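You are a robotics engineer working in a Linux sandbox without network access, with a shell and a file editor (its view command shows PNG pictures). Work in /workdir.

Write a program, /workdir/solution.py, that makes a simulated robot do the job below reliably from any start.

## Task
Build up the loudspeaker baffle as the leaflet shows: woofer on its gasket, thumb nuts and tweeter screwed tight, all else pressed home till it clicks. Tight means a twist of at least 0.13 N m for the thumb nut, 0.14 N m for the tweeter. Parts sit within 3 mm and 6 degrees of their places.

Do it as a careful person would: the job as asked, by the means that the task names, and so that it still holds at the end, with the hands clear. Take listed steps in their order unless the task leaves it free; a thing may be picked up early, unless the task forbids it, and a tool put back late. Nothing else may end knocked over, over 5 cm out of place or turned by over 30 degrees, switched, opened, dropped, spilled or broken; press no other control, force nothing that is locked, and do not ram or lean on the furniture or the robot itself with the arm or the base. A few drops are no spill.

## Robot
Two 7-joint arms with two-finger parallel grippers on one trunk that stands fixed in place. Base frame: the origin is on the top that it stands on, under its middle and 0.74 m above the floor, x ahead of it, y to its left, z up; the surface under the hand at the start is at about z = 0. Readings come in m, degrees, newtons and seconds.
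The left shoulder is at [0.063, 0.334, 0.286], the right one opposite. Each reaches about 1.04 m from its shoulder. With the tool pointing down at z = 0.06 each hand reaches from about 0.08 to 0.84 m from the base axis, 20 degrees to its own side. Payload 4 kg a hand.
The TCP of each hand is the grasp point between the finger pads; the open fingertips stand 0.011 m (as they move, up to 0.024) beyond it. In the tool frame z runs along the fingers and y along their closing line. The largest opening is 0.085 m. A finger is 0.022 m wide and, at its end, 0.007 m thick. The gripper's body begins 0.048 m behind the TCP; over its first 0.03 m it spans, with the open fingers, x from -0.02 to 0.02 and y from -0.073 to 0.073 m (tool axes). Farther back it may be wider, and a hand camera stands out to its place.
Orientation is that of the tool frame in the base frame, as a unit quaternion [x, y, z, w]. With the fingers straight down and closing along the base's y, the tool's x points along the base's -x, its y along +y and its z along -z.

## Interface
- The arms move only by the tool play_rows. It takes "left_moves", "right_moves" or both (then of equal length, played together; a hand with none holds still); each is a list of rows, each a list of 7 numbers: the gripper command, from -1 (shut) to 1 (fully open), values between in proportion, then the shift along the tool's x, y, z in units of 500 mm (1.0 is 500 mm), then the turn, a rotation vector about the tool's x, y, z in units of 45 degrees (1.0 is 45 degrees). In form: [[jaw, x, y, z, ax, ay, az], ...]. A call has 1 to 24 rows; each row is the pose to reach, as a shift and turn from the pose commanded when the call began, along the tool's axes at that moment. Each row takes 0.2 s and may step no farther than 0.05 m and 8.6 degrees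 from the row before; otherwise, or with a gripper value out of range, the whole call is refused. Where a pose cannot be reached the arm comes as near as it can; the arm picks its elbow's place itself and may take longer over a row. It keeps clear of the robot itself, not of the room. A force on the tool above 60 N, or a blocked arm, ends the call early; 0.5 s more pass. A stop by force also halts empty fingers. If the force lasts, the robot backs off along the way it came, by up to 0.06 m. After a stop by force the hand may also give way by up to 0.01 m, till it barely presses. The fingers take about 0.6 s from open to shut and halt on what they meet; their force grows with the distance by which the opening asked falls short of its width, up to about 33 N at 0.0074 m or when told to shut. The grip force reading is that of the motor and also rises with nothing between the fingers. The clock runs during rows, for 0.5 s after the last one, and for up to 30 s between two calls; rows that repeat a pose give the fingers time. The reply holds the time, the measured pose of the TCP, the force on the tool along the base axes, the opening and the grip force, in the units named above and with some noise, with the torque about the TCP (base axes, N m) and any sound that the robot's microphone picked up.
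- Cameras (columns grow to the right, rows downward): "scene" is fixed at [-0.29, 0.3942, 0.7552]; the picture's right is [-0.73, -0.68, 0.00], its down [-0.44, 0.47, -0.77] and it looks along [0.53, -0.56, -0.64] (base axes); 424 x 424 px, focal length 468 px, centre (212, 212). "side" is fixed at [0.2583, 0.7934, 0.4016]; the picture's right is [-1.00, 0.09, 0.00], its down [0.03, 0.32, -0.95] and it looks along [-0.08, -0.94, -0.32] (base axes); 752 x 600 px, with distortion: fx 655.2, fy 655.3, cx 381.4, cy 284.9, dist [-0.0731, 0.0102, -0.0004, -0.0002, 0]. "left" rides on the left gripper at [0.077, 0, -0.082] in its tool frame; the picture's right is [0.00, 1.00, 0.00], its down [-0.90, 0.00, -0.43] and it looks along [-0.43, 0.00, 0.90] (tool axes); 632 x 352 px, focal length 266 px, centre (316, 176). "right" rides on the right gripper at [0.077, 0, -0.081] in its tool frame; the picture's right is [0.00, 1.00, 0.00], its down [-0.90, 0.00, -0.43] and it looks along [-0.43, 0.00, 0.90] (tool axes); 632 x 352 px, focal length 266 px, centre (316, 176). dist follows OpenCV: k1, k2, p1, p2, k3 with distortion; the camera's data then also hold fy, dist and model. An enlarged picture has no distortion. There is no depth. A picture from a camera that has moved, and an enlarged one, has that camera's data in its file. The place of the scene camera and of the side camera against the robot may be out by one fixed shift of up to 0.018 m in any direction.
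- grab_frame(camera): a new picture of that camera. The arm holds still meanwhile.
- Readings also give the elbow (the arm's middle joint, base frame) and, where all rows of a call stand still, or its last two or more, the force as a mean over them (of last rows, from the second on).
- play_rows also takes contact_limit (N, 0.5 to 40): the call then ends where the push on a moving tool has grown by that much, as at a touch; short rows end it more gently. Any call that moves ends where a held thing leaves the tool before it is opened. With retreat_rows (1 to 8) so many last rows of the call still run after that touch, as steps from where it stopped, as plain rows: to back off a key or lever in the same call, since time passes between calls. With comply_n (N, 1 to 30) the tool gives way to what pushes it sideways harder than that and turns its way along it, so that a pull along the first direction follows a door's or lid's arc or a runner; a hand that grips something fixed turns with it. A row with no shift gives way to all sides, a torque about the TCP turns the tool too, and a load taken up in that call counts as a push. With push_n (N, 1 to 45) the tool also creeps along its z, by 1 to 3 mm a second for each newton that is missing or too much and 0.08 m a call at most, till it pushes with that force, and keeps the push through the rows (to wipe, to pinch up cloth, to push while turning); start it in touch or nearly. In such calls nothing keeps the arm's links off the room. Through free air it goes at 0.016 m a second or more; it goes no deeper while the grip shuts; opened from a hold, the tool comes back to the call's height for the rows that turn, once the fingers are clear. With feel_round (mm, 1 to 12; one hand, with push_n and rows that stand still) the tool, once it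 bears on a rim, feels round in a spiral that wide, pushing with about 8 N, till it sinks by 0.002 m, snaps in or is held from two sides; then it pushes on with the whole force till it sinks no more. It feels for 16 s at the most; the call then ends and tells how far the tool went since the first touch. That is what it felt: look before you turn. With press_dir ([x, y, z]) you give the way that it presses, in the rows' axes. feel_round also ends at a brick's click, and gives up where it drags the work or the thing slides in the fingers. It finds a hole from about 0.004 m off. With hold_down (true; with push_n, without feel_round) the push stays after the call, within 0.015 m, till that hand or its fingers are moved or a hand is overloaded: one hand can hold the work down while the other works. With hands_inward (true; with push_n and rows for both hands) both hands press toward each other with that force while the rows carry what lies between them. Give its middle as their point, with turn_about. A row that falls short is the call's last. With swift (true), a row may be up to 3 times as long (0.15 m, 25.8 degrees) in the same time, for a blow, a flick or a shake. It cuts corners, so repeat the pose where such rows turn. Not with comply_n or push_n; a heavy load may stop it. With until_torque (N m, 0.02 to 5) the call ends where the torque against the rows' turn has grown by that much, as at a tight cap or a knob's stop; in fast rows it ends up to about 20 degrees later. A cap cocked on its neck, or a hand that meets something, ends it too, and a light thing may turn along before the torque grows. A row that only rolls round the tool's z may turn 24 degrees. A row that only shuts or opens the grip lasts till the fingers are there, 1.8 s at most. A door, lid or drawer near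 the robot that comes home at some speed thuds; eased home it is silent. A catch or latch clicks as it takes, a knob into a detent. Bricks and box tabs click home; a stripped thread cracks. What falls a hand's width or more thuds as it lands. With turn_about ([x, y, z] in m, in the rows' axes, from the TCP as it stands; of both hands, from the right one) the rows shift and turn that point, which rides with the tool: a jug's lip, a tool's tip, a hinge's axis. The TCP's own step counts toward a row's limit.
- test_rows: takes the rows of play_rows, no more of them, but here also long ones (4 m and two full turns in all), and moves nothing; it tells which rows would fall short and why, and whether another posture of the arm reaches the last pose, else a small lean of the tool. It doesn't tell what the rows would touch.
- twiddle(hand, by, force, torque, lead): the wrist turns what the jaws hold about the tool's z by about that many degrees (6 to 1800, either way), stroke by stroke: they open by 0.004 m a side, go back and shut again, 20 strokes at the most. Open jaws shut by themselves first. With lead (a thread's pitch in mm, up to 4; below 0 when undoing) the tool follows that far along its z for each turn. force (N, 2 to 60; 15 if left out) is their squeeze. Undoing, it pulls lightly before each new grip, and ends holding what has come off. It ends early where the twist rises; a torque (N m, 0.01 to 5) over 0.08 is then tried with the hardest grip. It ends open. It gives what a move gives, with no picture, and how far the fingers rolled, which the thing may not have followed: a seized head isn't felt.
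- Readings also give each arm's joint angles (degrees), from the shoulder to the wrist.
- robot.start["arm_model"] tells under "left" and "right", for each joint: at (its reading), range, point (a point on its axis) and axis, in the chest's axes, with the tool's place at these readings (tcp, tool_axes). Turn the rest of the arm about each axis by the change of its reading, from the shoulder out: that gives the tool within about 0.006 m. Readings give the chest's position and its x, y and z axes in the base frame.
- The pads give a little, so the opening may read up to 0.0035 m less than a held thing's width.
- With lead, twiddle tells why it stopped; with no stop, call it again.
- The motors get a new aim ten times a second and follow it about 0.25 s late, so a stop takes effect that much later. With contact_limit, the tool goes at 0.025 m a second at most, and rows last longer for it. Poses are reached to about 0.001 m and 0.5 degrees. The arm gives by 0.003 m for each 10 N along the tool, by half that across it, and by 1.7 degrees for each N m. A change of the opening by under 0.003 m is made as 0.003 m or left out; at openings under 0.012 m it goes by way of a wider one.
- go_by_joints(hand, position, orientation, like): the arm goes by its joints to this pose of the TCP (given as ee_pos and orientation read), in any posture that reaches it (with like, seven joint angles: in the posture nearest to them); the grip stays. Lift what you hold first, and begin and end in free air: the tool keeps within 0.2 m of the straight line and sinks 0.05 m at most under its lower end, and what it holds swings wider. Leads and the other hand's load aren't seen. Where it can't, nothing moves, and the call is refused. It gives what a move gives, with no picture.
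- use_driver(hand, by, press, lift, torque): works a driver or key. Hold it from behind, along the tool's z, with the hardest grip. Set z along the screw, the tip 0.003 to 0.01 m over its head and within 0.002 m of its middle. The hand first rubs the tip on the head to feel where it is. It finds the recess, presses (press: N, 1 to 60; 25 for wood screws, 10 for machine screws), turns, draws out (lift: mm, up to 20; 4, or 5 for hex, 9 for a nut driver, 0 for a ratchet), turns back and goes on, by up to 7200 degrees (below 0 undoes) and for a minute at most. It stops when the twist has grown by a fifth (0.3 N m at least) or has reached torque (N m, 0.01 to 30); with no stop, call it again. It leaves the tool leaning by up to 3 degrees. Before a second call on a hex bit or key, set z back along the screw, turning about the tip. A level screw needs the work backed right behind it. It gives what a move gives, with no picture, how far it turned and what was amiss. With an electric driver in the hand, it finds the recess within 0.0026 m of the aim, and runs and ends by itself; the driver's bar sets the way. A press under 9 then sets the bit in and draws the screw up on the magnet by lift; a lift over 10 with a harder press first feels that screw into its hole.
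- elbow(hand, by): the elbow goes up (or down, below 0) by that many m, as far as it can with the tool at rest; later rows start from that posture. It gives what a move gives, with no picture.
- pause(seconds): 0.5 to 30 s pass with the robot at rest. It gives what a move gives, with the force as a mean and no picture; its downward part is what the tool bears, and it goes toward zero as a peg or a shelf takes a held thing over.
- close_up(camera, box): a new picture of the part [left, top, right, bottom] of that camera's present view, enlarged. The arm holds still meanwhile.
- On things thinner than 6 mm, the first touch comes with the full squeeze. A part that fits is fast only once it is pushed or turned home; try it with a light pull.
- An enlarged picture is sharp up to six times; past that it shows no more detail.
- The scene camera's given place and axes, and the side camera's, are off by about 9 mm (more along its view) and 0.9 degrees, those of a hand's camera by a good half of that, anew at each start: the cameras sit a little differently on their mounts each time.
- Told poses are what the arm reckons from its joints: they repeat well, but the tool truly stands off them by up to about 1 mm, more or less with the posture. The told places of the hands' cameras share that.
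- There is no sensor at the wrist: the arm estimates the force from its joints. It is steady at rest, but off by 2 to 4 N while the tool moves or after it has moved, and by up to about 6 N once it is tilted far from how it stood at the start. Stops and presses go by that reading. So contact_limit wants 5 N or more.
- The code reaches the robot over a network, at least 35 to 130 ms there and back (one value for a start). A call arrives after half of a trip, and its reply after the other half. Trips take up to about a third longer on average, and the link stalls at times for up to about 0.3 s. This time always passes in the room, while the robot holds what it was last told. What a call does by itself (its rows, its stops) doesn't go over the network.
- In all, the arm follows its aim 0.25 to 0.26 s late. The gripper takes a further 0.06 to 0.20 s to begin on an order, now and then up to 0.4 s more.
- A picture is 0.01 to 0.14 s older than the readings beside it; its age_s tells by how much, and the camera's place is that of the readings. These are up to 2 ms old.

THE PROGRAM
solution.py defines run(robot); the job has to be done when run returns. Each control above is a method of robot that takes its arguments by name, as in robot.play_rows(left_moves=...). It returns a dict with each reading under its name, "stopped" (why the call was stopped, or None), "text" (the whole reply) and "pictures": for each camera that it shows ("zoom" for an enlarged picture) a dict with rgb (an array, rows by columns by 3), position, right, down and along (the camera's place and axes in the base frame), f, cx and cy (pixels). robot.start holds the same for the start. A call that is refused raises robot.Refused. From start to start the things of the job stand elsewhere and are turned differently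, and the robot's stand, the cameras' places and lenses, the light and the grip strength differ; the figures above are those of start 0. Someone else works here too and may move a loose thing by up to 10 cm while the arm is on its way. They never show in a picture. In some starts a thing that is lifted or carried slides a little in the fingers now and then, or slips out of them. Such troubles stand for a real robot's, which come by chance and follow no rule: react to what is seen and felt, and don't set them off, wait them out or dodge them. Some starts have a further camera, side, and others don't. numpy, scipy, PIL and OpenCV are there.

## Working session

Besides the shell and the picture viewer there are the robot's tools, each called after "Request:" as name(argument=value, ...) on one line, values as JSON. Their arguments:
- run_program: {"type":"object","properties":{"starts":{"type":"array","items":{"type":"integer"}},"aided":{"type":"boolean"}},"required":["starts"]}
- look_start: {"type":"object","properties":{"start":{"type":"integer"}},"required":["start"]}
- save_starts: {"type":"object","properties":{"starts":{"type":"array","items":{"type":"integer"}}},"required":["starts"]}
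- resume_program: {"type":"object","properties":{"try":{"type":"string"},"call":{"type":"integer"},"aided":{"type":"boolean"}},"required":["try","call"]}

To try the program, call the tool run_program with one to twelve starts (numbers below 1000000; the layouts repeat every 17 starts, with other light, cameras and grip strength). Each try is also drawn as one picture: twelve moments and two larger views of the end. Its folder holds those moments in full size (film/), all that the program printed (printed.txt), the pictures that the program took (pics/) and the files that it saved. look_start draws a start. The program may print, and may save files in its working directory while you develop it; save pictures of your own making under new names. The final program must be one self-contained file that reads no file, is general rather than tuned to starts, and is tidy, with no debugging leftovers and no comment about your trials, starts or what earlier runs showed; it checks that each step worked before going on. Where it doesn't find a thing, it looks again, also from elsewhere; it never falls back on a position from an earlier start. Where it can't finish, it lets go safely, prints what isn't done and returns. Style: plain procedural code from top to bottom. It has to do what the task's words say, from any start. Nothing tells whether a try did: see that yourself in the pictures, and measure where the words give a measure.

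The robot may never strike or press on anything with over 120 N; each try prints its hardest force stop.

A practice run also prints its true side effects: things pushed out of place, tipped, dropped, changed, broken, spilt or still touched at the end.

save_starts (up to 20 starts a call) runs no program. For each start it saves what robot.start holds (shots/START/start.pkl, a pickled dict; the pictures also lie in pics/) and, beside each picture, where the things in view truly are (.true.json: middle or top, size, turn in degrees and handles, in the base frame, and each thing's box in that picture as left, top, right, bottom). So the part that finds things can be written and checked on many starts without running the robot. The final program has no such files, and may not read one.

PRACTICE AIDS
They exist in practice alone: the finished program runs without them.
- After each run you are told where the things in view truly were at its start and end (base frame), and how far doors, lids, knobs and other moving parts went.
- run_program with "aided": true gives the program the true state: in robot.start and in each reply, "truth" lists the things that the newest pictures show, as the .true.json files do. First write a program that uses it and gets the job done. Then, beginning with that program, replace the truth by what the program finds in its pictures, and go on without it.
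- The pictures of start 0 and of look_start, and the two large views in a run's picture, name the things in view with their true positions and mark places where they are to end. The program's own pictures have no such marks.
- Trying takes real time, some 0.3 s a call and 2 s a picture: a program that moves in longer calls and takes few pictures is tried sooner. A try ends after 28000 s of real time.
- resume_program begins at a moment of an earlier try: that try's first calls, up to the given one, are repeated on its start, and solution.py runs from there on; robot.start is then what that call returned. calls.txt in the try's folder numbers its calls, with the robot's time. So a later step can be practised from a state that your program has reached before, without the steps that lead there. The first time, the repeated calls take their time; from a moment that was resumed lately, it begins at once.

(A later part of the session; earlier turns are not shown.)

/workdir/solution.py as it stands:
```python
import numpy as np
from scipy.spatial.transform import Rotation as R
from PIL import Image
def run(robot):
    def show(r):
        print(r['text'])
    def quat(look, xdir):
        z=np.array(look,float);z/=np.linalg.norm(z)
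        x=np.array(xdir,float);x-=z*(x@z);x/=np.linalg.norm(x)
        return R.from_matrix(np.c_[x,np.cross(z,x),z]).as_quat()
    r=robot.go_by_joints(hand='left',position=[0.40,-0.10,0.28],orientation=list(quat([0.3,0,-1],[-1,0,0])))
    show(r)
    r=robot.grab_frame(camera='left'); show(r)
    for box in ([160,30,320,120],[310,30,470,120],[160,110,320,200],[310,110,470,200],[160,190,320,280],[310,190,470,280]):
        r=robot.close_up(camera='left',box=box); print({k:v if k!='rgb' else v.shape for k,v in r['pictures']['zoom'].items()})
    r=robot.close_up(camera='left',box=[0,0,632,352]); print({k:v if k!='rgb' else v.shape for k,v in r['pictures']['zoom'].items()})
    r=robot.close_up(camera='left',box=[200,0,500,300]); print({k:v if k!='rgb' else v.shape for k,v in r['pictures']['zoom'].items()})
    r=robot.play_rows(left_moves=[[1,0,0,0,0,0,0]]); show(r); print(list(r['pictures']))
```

View /workdir/pics/leaf.png

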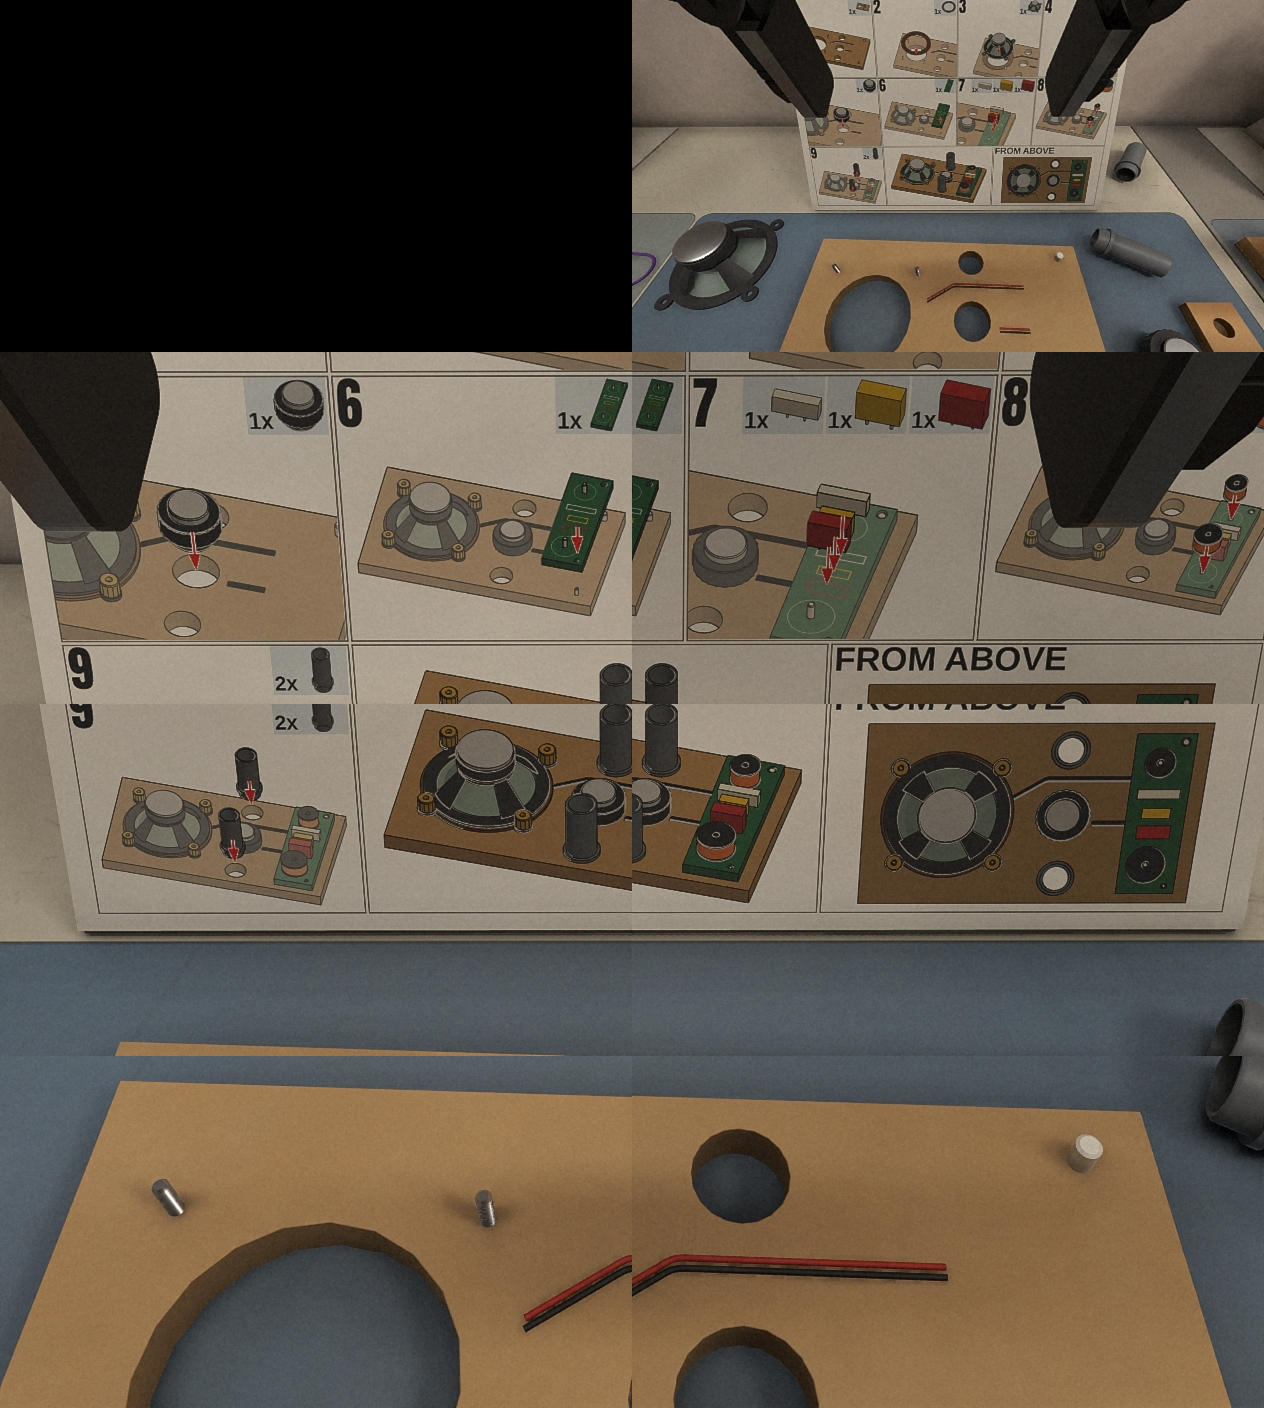

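```bash
cd /workdir; cat > tools/xlib.py <<'E'
import numpy as np, pickle
from scipy.spatial.transform import Rotation as R
def frame(z, xdir):
    z=np.array(z,float);z/=np.linalg.norm(z)
    x=np.array(xdir,float);x-=z*(x@z);x/=np.linalg.norm(x)
    return np.c_[x,np.cross(z,x),z]
CAMP=np.array([0.077,0,-0.082]); CAMR=np.array([[0,1,0],[-0.9025,0,-0.4308],[-0.4308,0,0.9025]]).T
def viewpose(target, along, down, dist):
    a=np.array(along,float);a/=np.linalg.norm(a)
    d=np.array(down,float);d-=a*(d@a);d/=np.linalg.norm(d)
    C=np.c_[np.cross(d,a),d,a]
    Rt=R.from_matrix(C@CAMR.T).as_matrix()
    return np.array(target)-a*dist-Rt@CAMP, Rt
def goj(robot,hand,p,Rt,**k):
    return robot.go_by_joints(hand=hand,position=[float(v) for v in p],orientation=[float(v) for v in R.from_matrix(Rt).as_quat()],**k)
def proj(pic,P):
    d=np.array(P)-pic['position']
    z=d@pic['along']
    return np.array([pic['cx']+pic['f']*(d@pic['right'])/z,pic['cy']+pic['f']*(d@pic['down'])/z]),z
def zoom(robot,hand,pic,P,size):
    uv,z=proj(pic,P); h=max(size/2*pic['f']/z,29.4); w=h*632/352
    b=[uv[0]-w,uv[1]-h,uv[0]+w,uv[1]+h]
    return robot.close_up(camera=hand,box=[int(round(v)) for v in b])
E
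cat tools/xlib.py > solution.py; cat >> solution.py <<'E'
def run(robot):
    def look(hand,P,along,down,dist,size,name):
        p,Rt=viewpose(P,along,down,dist)
        try: r=goj(robot,hand,p,Rt)
        except robot.Refused as e:
            print(name,'refused',e); return
        robot.pause(seconds=0.5)
        uv=(316,176)
        h=max(size/2*266/dist,29.4);w=h*632/352
        r=robot.close_up(camera=hand,box=[int(316-w),int(176-h),int(316+w),int(176+h)])
        print(name,p.round(3),r['text'])
    r=goj(robot,'left',[0.38,-0.10,0.33],frame([0.6,0,-1],[-1,0,0]))
    pic=robot.grab_frame(camera='left')['pictures']['left']
    for box in ([200,40,320,110],[310,40,430,110],[200,100,320,170],[310,100,430,170],[200,160,320,230],[310,160,430,230]):
        robot.close_up(camera='left',box=box)
    look('left',[0.464,0.182,0.01],[0,0,-1],[1,0,0],0.26,0.16,'woofer top')
    look('left',[0.464,0.182,0.02],[0.7,0,-0.7],[1,0,0],0.26,0.13,'woofer side')
    look('left',[0.276,0.164,0.01],[0,0,-1],[1,0,0],0.26,0.16,'gasket top')
    look('left',[0.276,0.164,0.01],[0,-0.8,-0.6],[0,-1,0],0.26,0.10,'gasket side')
    look('left',[0.235,0.023,0.007],[0,-0.7,-0.7],[0,-1,0],0.20,0.03,'nut side')
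    look('left',[0.389,-0.099,0.015],[0,0,-1],[1,0,0],0.30,0.22,'baffle top')
    look('left',[0.389,-0.02,0.015],[0,-0.8,-0.6],[0,-1,0],0.28,0.12,'baffle side')
    look('left',[0.243,-0.14,0.007],[0,0,-1],[1,0,0],0.22,0.07,'caps top')
    look('left',[0.243,-0.14,0.007],[0.7,0,-0.7],[1,0,0],0.22,0.06,'caps side')
    look('left',[0.125,-0.101,0.01],[0,0,-1],[1,0,0],0.22,0.11,'board top')
    goj(robot,'left',[0.38,0.2,0.33],frame([0,0,-1],[-1,0,0]))
    look('right',[0.352,-0.319,0.02],[0,0,-1],[1,0,0],0.25,0.08,'tweeter top')
    look('right',[0.352,-0.319,0.02],[0.8,0,-0.6],[1,0,0],0.22,0.07,'tweeter side')
    look('right',[0.467,-0.329,0.02],[0,0,-1],[1,0,0],0.25,0.09,'tube top')
    look('right',[0.627,-0.408,0.02],[0.7,0,-0.7],[1,0,0],0.25,0.09,'tube side')
    look('right',[0.259,-0.323,0.005],[0,0,-1],[1,0,0],0.22,0.06,'resistor top')
    look('right',[0.183,-0.363,0.01],[0,0,-1],[1,0,0],0.22,0.06,'coil top')
    look('right',[0.155,-0.238,0.01],[-0.6,0,-0.8],[-1,0,0],0.22,0.06,'coil side')
    look('right',[0.125,-0.101,0.01],[-0.7,0,-0.7],[-1,0,0],0.25,0.1,'board side')
E
cat > tools/sheet.py <<'E'
import sys,glob
from PIL import Image,ImageDraw
out=sys.argv[1];cols=int(sys.argv[2]);rot=int(sys.argv[3]);fs=sys.argv[4:]
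ims=[Image.open(f).convert('RGB').rotate(rot) for f in fs]
w=max(i.width for i in ims);h=max(i.height for i in ims)
W=Image.new('RGB',(w*cols,h*((len(ims)+cols-1)//cols)))
for k,(i,f) in enumerate(zip(ims,fs)):
    ImageDraw.Draw(i).text((3,3),f.split('/')[-1],fill=(255,255,0))
    W.paste(i,((k%cols)*w,(k//cols)*h))
W.save(out)
E
```

```text
(no output)
```

Request:
run_program(starts=[0])

```text
start 0: the program ran to its end; ended at 112 s after 61 calls; force stops 0; side effects: none; picture: runs/003_start0/film.png
truly, at the start (base frame, m): loudspeaker baffle middle [0.389, -0.099, 0.018], turned -92.0 degrees; woofer gasket middle [0.276, 0.164, 0.01], turned 106.0 degrees; woofer middle [0.464, 0.182, 0.026], turned -84.0 degrees; thumb nut middle [0.098, 0.074, 0.007], turned -100.0 degrees; thumb nut middle [0.235, 0.023, 0.007], turned -71.0 degrees; thumb nut middle [0.076, 0.018, 0.007], turned 120.0 degrees; thumb nut middle [0.248, -0.22, 0.007], turned -125.0 degrees; tweeter middle [0.352, -0.319, 0.018], turned 106.0 degrees; port tube middle [0.627, -0.408, 0.017], turned -38.0 degrees; port tube middle [0.467, -0.329, 0.017], turned -117.0 degrees; crossover board middle [0.125, -0.101, 0.013], turned 178.0 degrees; large coil middle [0.183, -0.363, 0.01], turned -122.0 degrees; small coil middle [0.155, -0.238, 0.01], turned 109.0 degrees; bass capacitor middle [0.243, -0.167, 0.007], turned 90.0 degrees; treble capacitor middle [0.238, -0.113, 0.005], turned 32.0 degrees; ceramic resistor middle [0.259, -0.323, 0.005], turned -180.0 degrees
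truly, at the end (base frame, m): loudspeaker baffle middle [0.389, -0.099, 0.018], turned -92.0 degrees; woofer gasket middle [0.276, 0.164, 0.01], turned 106.0 degrees; woofer middle [0.464, 0.182, 0.026], turned -84.0 degrees; thumb nut middle [0.098, 0.074, 0.007], turned -100.0 degrees; thumb nut middle [0.235, 0.023, 0.007], turned -71.0 degrees; thumb nut middle [0.076, 0.018, 0.007], turned 120.0 degrees; thumb nut middle [0.248, -0.22, 0.007], turned -125.0 degrees; tweeter middle [0.352, -0.319, 0.018], turned 106.0 degrees; port tube middle [0.627, -0.408, 0.017], turned -38.0 degrees; port tube middle [0.467, -0.329, 0.017], turned -117.0 degrees; crossover board middle [0.125, -0.101, 0.013], turned 178.0 degrees; large coil middle [0.183, -0.363, 0.01], turned -122.0 degrees; small coil middle [0.155, -0.238, 0.01], turned 109.0 degrees; bass capacitor middle [0.243, -0.167, 0.007], turned 90.0 degrees; treble capacitor middle [0.238, -0.113, 0.005], turned 32.0 degrees; ceramic resistor middle [0.259, -0.323, 0.005], turned -180.0 degrees
woofer top [0.498 0.182 0.163] 2.16 times; it has an f, cx and cy of its own
woofer side [0.38  0.182 0.152] 2.64 times; it has an f, cx and cy of its own
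gasket top [0.31  0.164 0.163] 2.16 times; it has an f, cx and cy of its own
gasket side [0.276 0.266 0.129] 3.42 times; it has an f, cx and cy of its own
nut side [0.235 0.064 0.097] 5.97 times; it has an f, cx and cy of its own
baffle top [ 0.423 -0.099  0.208] 1.80 times; it has an f, cx and cy of its own
baffle side [0.389 0.098 0.146] 3.08 times; it has an f, cx and cy of its own
caps top [ 0.277 -0.14   0.12 ] 4.14 times; it has an f, cx and cy of its own
caps side [ 0.187 -0.14   0.111] 4.82 times; it has an f, cx and cy of its own
board top [ 0.159 -0.101  0.123] 2.64 times; it has an f, cx and cy of its own
tweeter top [ 0.386 -0.319  0.163] 4.13 times; it has an f, cx and cy of its own
tweeter side refused it found no way there; nothing moved
tube top [ 0.501 -0.329  0.163] 3.70 times; it has an f, cx and cy of its own
tube side [ 0.55  -0.408  0.145] 3.70 times; it has an f, cx and cy of its own
resistor top [ 0.293 -0.323  0.118] 4.82 times; it has an f, cx and cy of its own
coil top [ 0.217 -0.363  0.123] 4.82 times; it has an f, cx and cy of its own
coil side [ 0.195 -0.238  0.121] 4.82 times; it has an f, cx and cy of its own
board side [ 0.202 -0.101  0.135] 3.29 times; it has an f, cx and cy of its own
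```

```bash
cd /workdir; d=$(ls -d runs/* | tail -1); echo $d; cat $d/printed.txt; f=($(ls $d/pics/*zoom.png)); python3 tools/sheet.py pics/a.png 2 180 ${f[5]} ${f[4]} ${f[3]} ${f[2]} ${f[1]} ${f[0]}; python3 tools/sheet.py pics/b.png 3 0 ${f[@]:6}
```

```text
runs/003_start0
woofer top [0.498 0.182 0.163] 2.16 times; it has an f, cx and cy of its own
woofer side [0.38  0.182 0.152] 2.64 times; it has an f, cx and cy of its own
gasket top [0.31  0.164 0.163] 2.16 times; it has an f, cx and cy of its own
gasket side [0.276 0.266 0.129] 3.42 times; it has an f, cx and cy of its own
nut side [0.235 0.064 0.097] 5.97 times; it has an f, cx and cy of its own
baffle top [ 0.423 -0.099  0.208] 1.80 times; it has an f, cx and cy of its own
baffle side [0.389 0.098 0.146] 3.08 times; it has an f, cx and cy of its own
caps top [ 0.277 -0.14   0.12 ] 4.14 times; it has an f, cx and cy of its own
caps side [ 0.187 -0.14   0.111] 4.82 times; it has an f, cx and cy of its own
board top [ 0.159 -0.101  0.123] 2.64 times; it has an f, cx and cy of its own
tweeter top [ 0.386 -0.319  0.163] 4.13 times; it has an f, cx and cy of its own
tweeter side refused it found no way there; nothing moved
tube top [ 0.501 -0.329  0.163] 3.70 times; it has an f, cx and cy of its own
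tube side [ 0.55  -0.408  0.145] 3.70 times; it has an f, cx and cy of its own
resistor top [ 0.293 -0.323  0.118] 4.82 times; it has an f, cx and cy of its own
coil top [ 0.217 -0.363  0.123] 4.82 times; it has an f, cx and cy of its own
coil side [ 0.195 -0.238  0.121] 4.82 times; it has an f, cx and cy of its own
board side [ 0.202 -0.101  0.135] 3.29 times; it has an f, cx and cy of its own
```

View /workdir/pics/a.png

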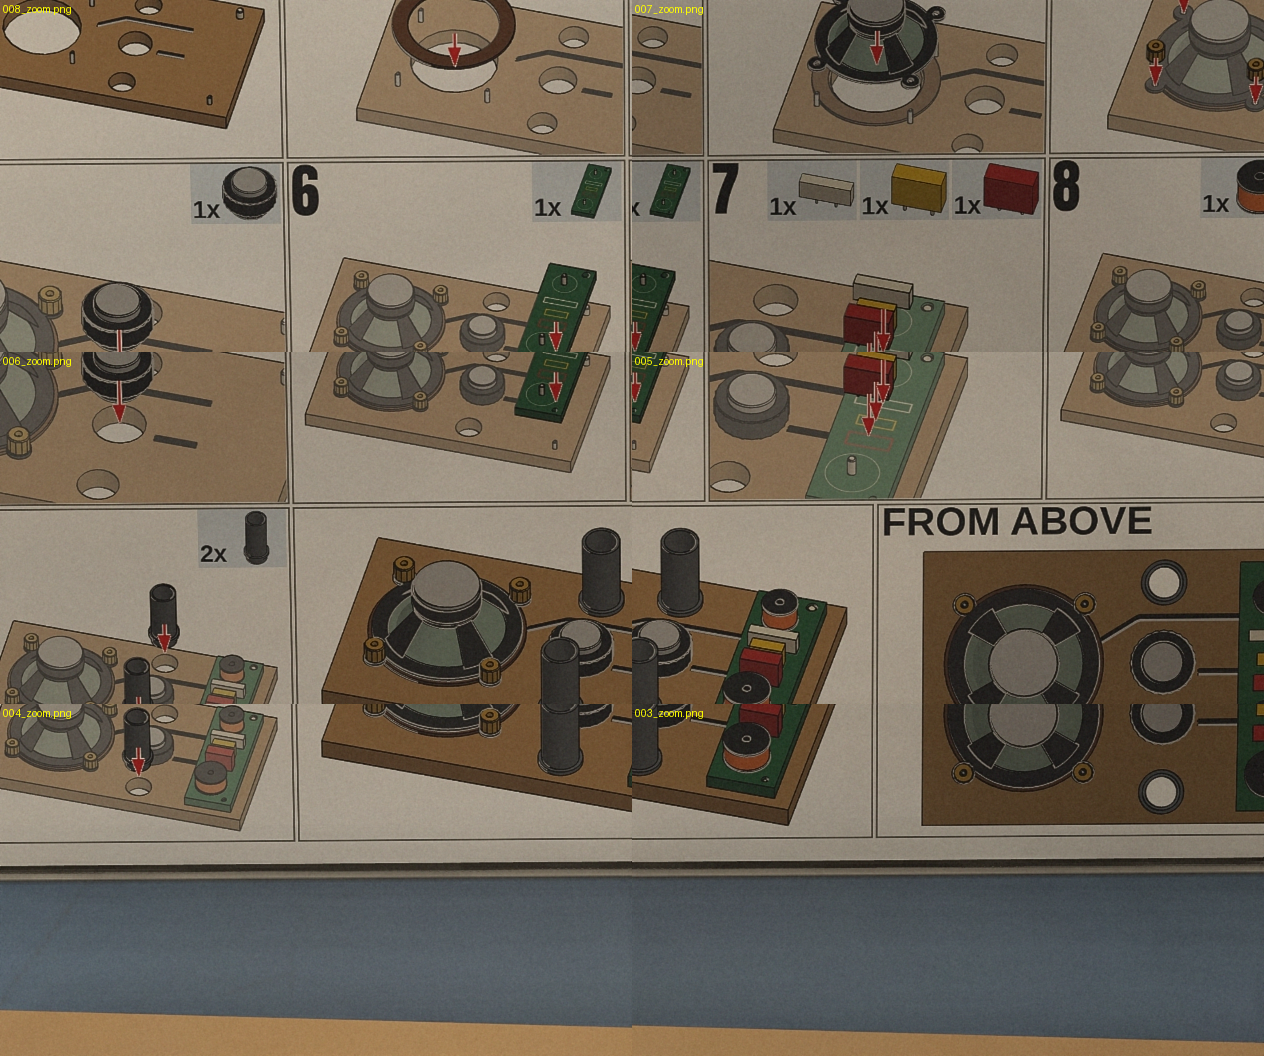

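View /workdir/pics/b.png

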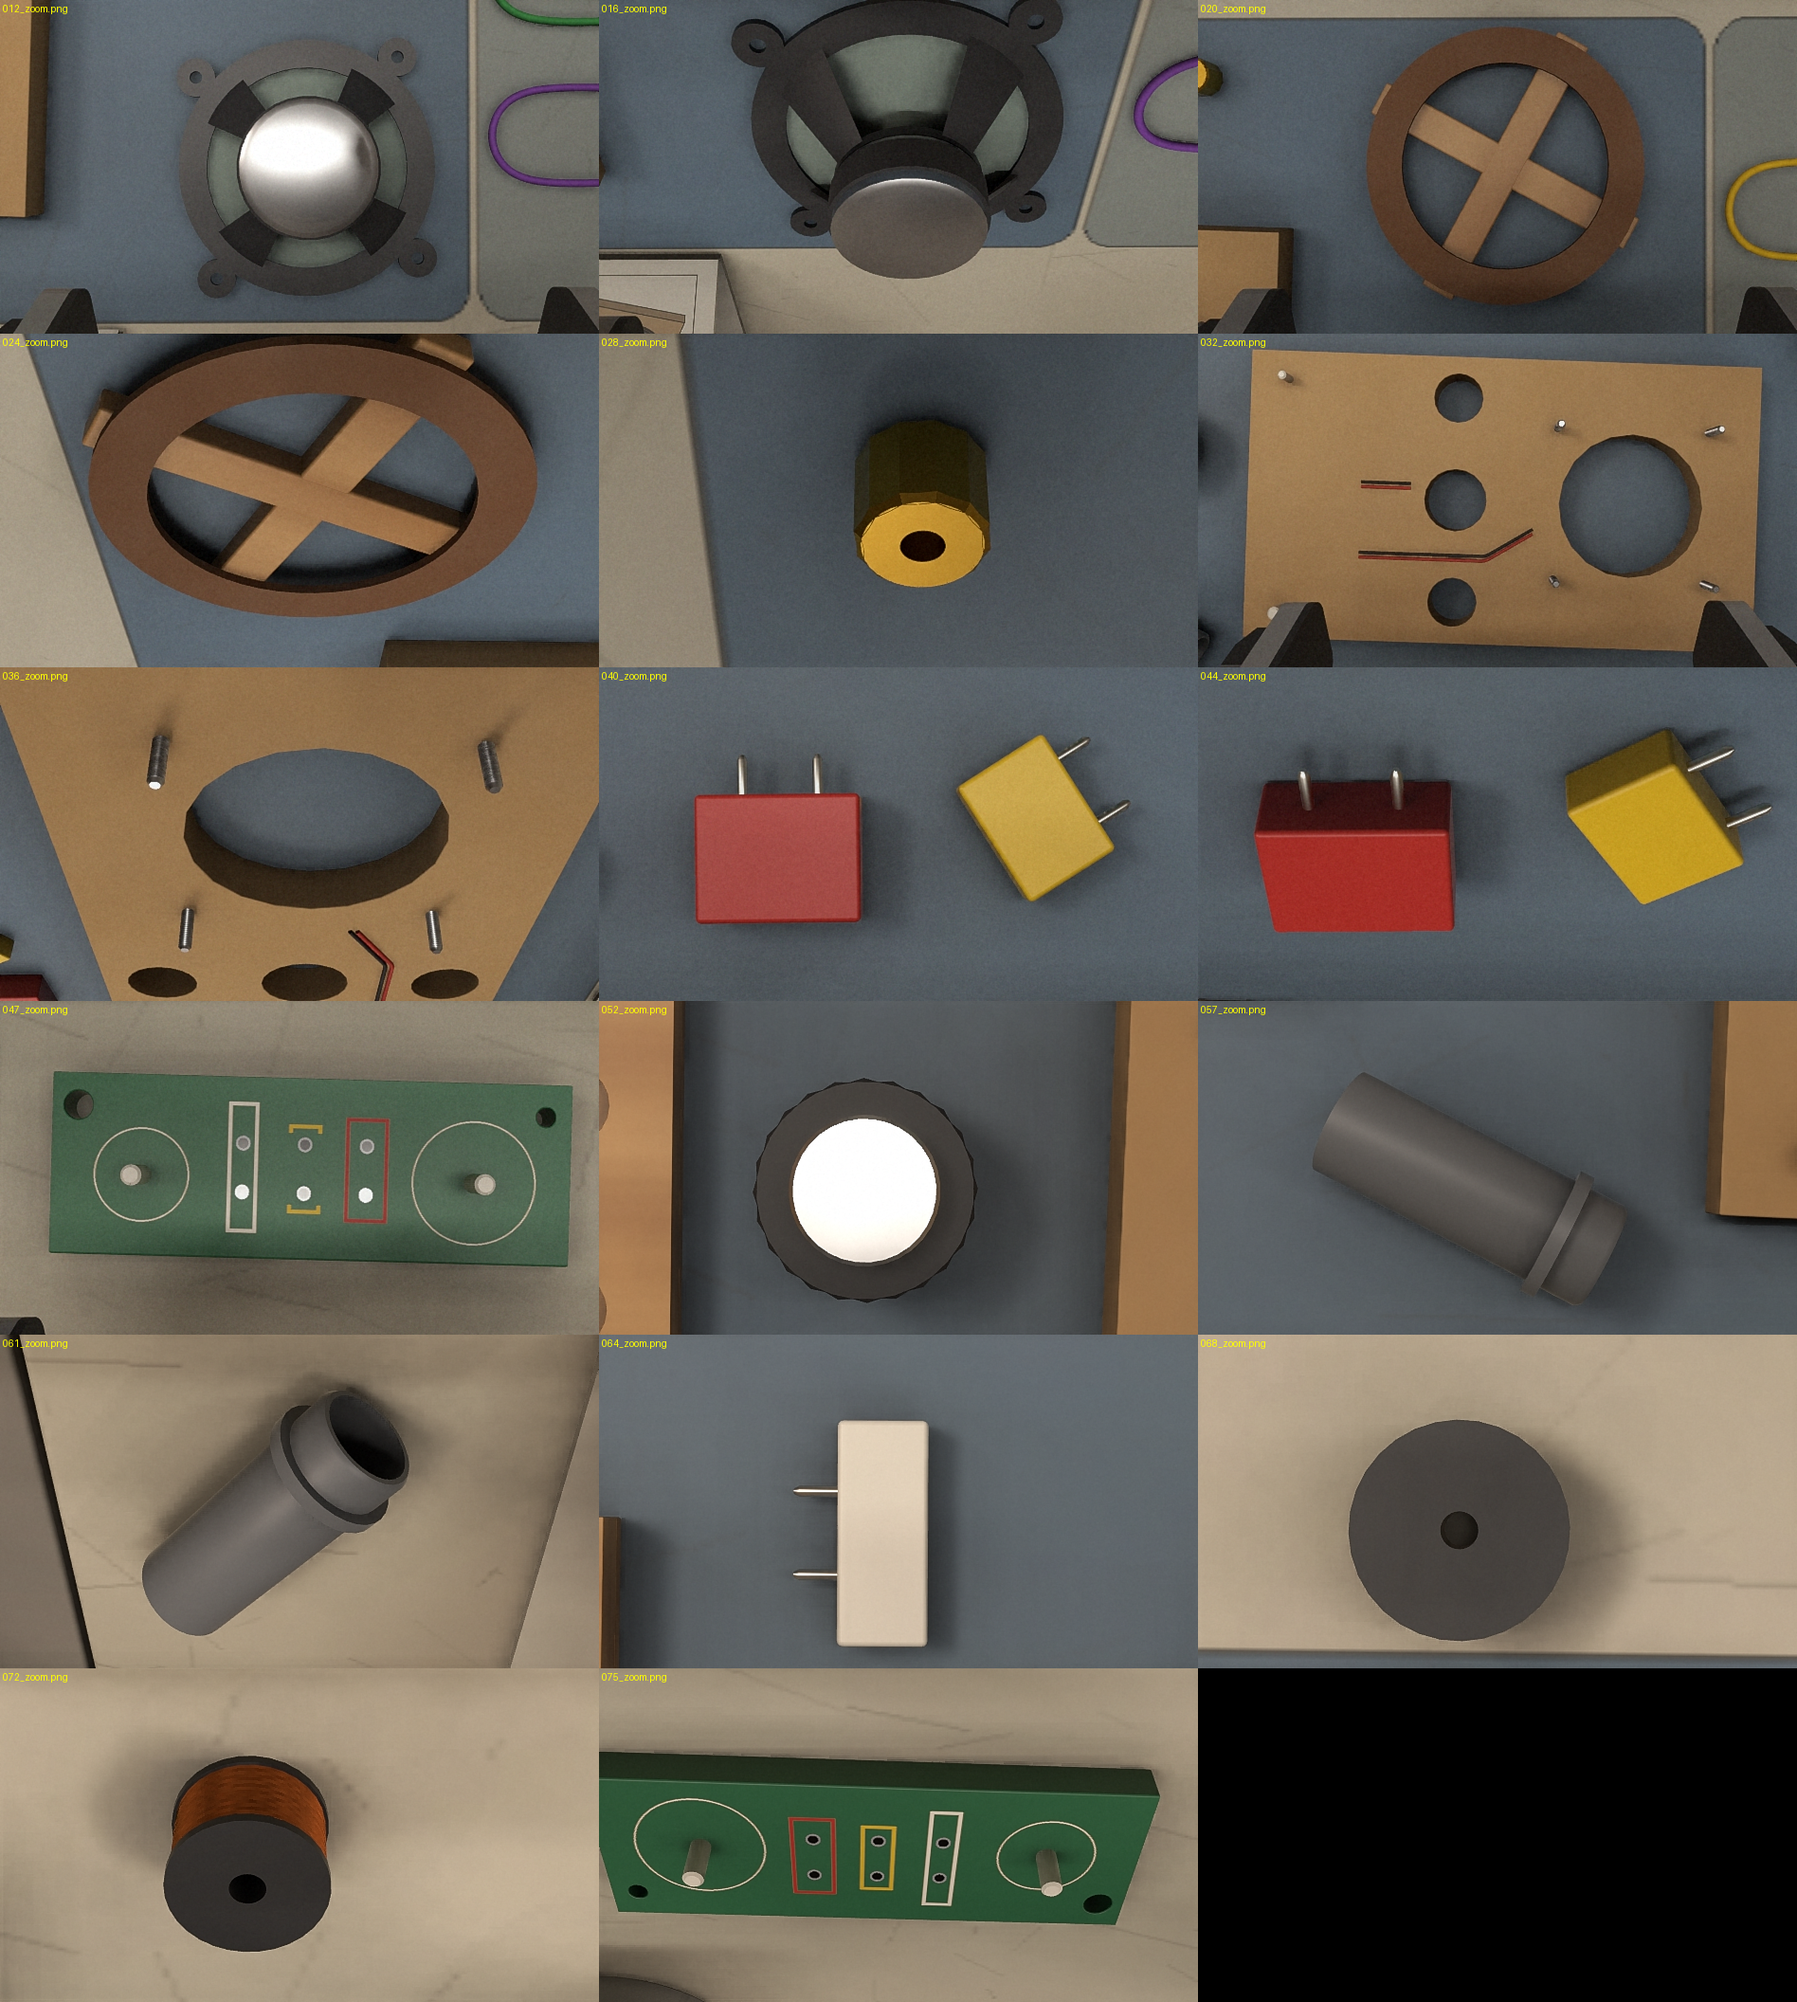

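```bash
cd /workdir; awk '{printf "%s %s %s | ",$1,$2,$4}' runs/003_start0/calls.txt; echo; python3 -c "
from PIL import Image
W=Image.new('RGB',(752*3,600*2))
for i,s in enumerate([2,3,5,9,12,16]):
    W.paste(Image.open(f'shots/{s}/pics/000_side.png'),((i%3)*752,(i//3)*600))
W.save('pics/a.png')
"; python3 tools/sheet.py pics/b.png 3 0 $(for s in 1 2 3 4 5 7 9 12 15; do echo shots/$s/pics/000_right.png; done); pip list 2>/dev/null | head -50; free -g
```

```text
1 2.8 go_by_joints | 2 2.9 grab_frame | 3 3.0 close_up | 4 3.1 close_up | 5 3.3 close_up | 6 3.4 close_up | 7 3.6 close_up | 8 3.7 close_up | 9 7.9 go_by_joints | 10 9.1 pause | 11 9.2 close_up | 12 13.3 go_by_joints | 13 14.4 pause | 14 14.6 close_up | 15 17.6 go_by_joints | 16 18.7 pause | 17 18.9 close_up | 18 28.7 go_by_joints | 19 29.9 pause | 20 30.0 close_up | 21 33.9 go_by_joints | 22 35.1 pause | 23 35.2 close_up | 24 47.7 go_by_joints | 25 48.9 pause | 26 49.0 close_up | 27 59.1 go_by_joints | 28 60.2 pause | 29 60.4 close_up | 30 69.1 go_by_joints | 31 70.2 pause | 32 70.3 close_up | 33 73.2 go_by_joints | 34 74.4 pause | 35 74.5 close_up | 36 77.3 go_by_joints | 37 78.4 pause | 38 78.5 close_up | 39 82.4 go_by_joints | 40 84.9 go_by_joints | 41 86.1 pause | 42 86.2 close_up | 43 88.3 go_by_joints | 44 89.5 pause | 45 89.6 close_up | 46 93.4 go_by_joints | 47 94.5 pause | 48 94.7 close_up | 49 97.2 go_by_joints | 50 98.4 pause | 51 98.5 close_up | 52 99.9 go_by_joints | 53 101.0 pause | 54 101.2 close_up | 55 107.2 go_by_joints | 56 108.4 pause | 57 108.5 close_up | 58 110.3 go_by_joints | 59 111.5 pause | 60 111.6 close_up | 
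               total        used        free      shared  buff/cache   available
Mem:               3           0           3           0           0           3
Swap:              0           0           0
```

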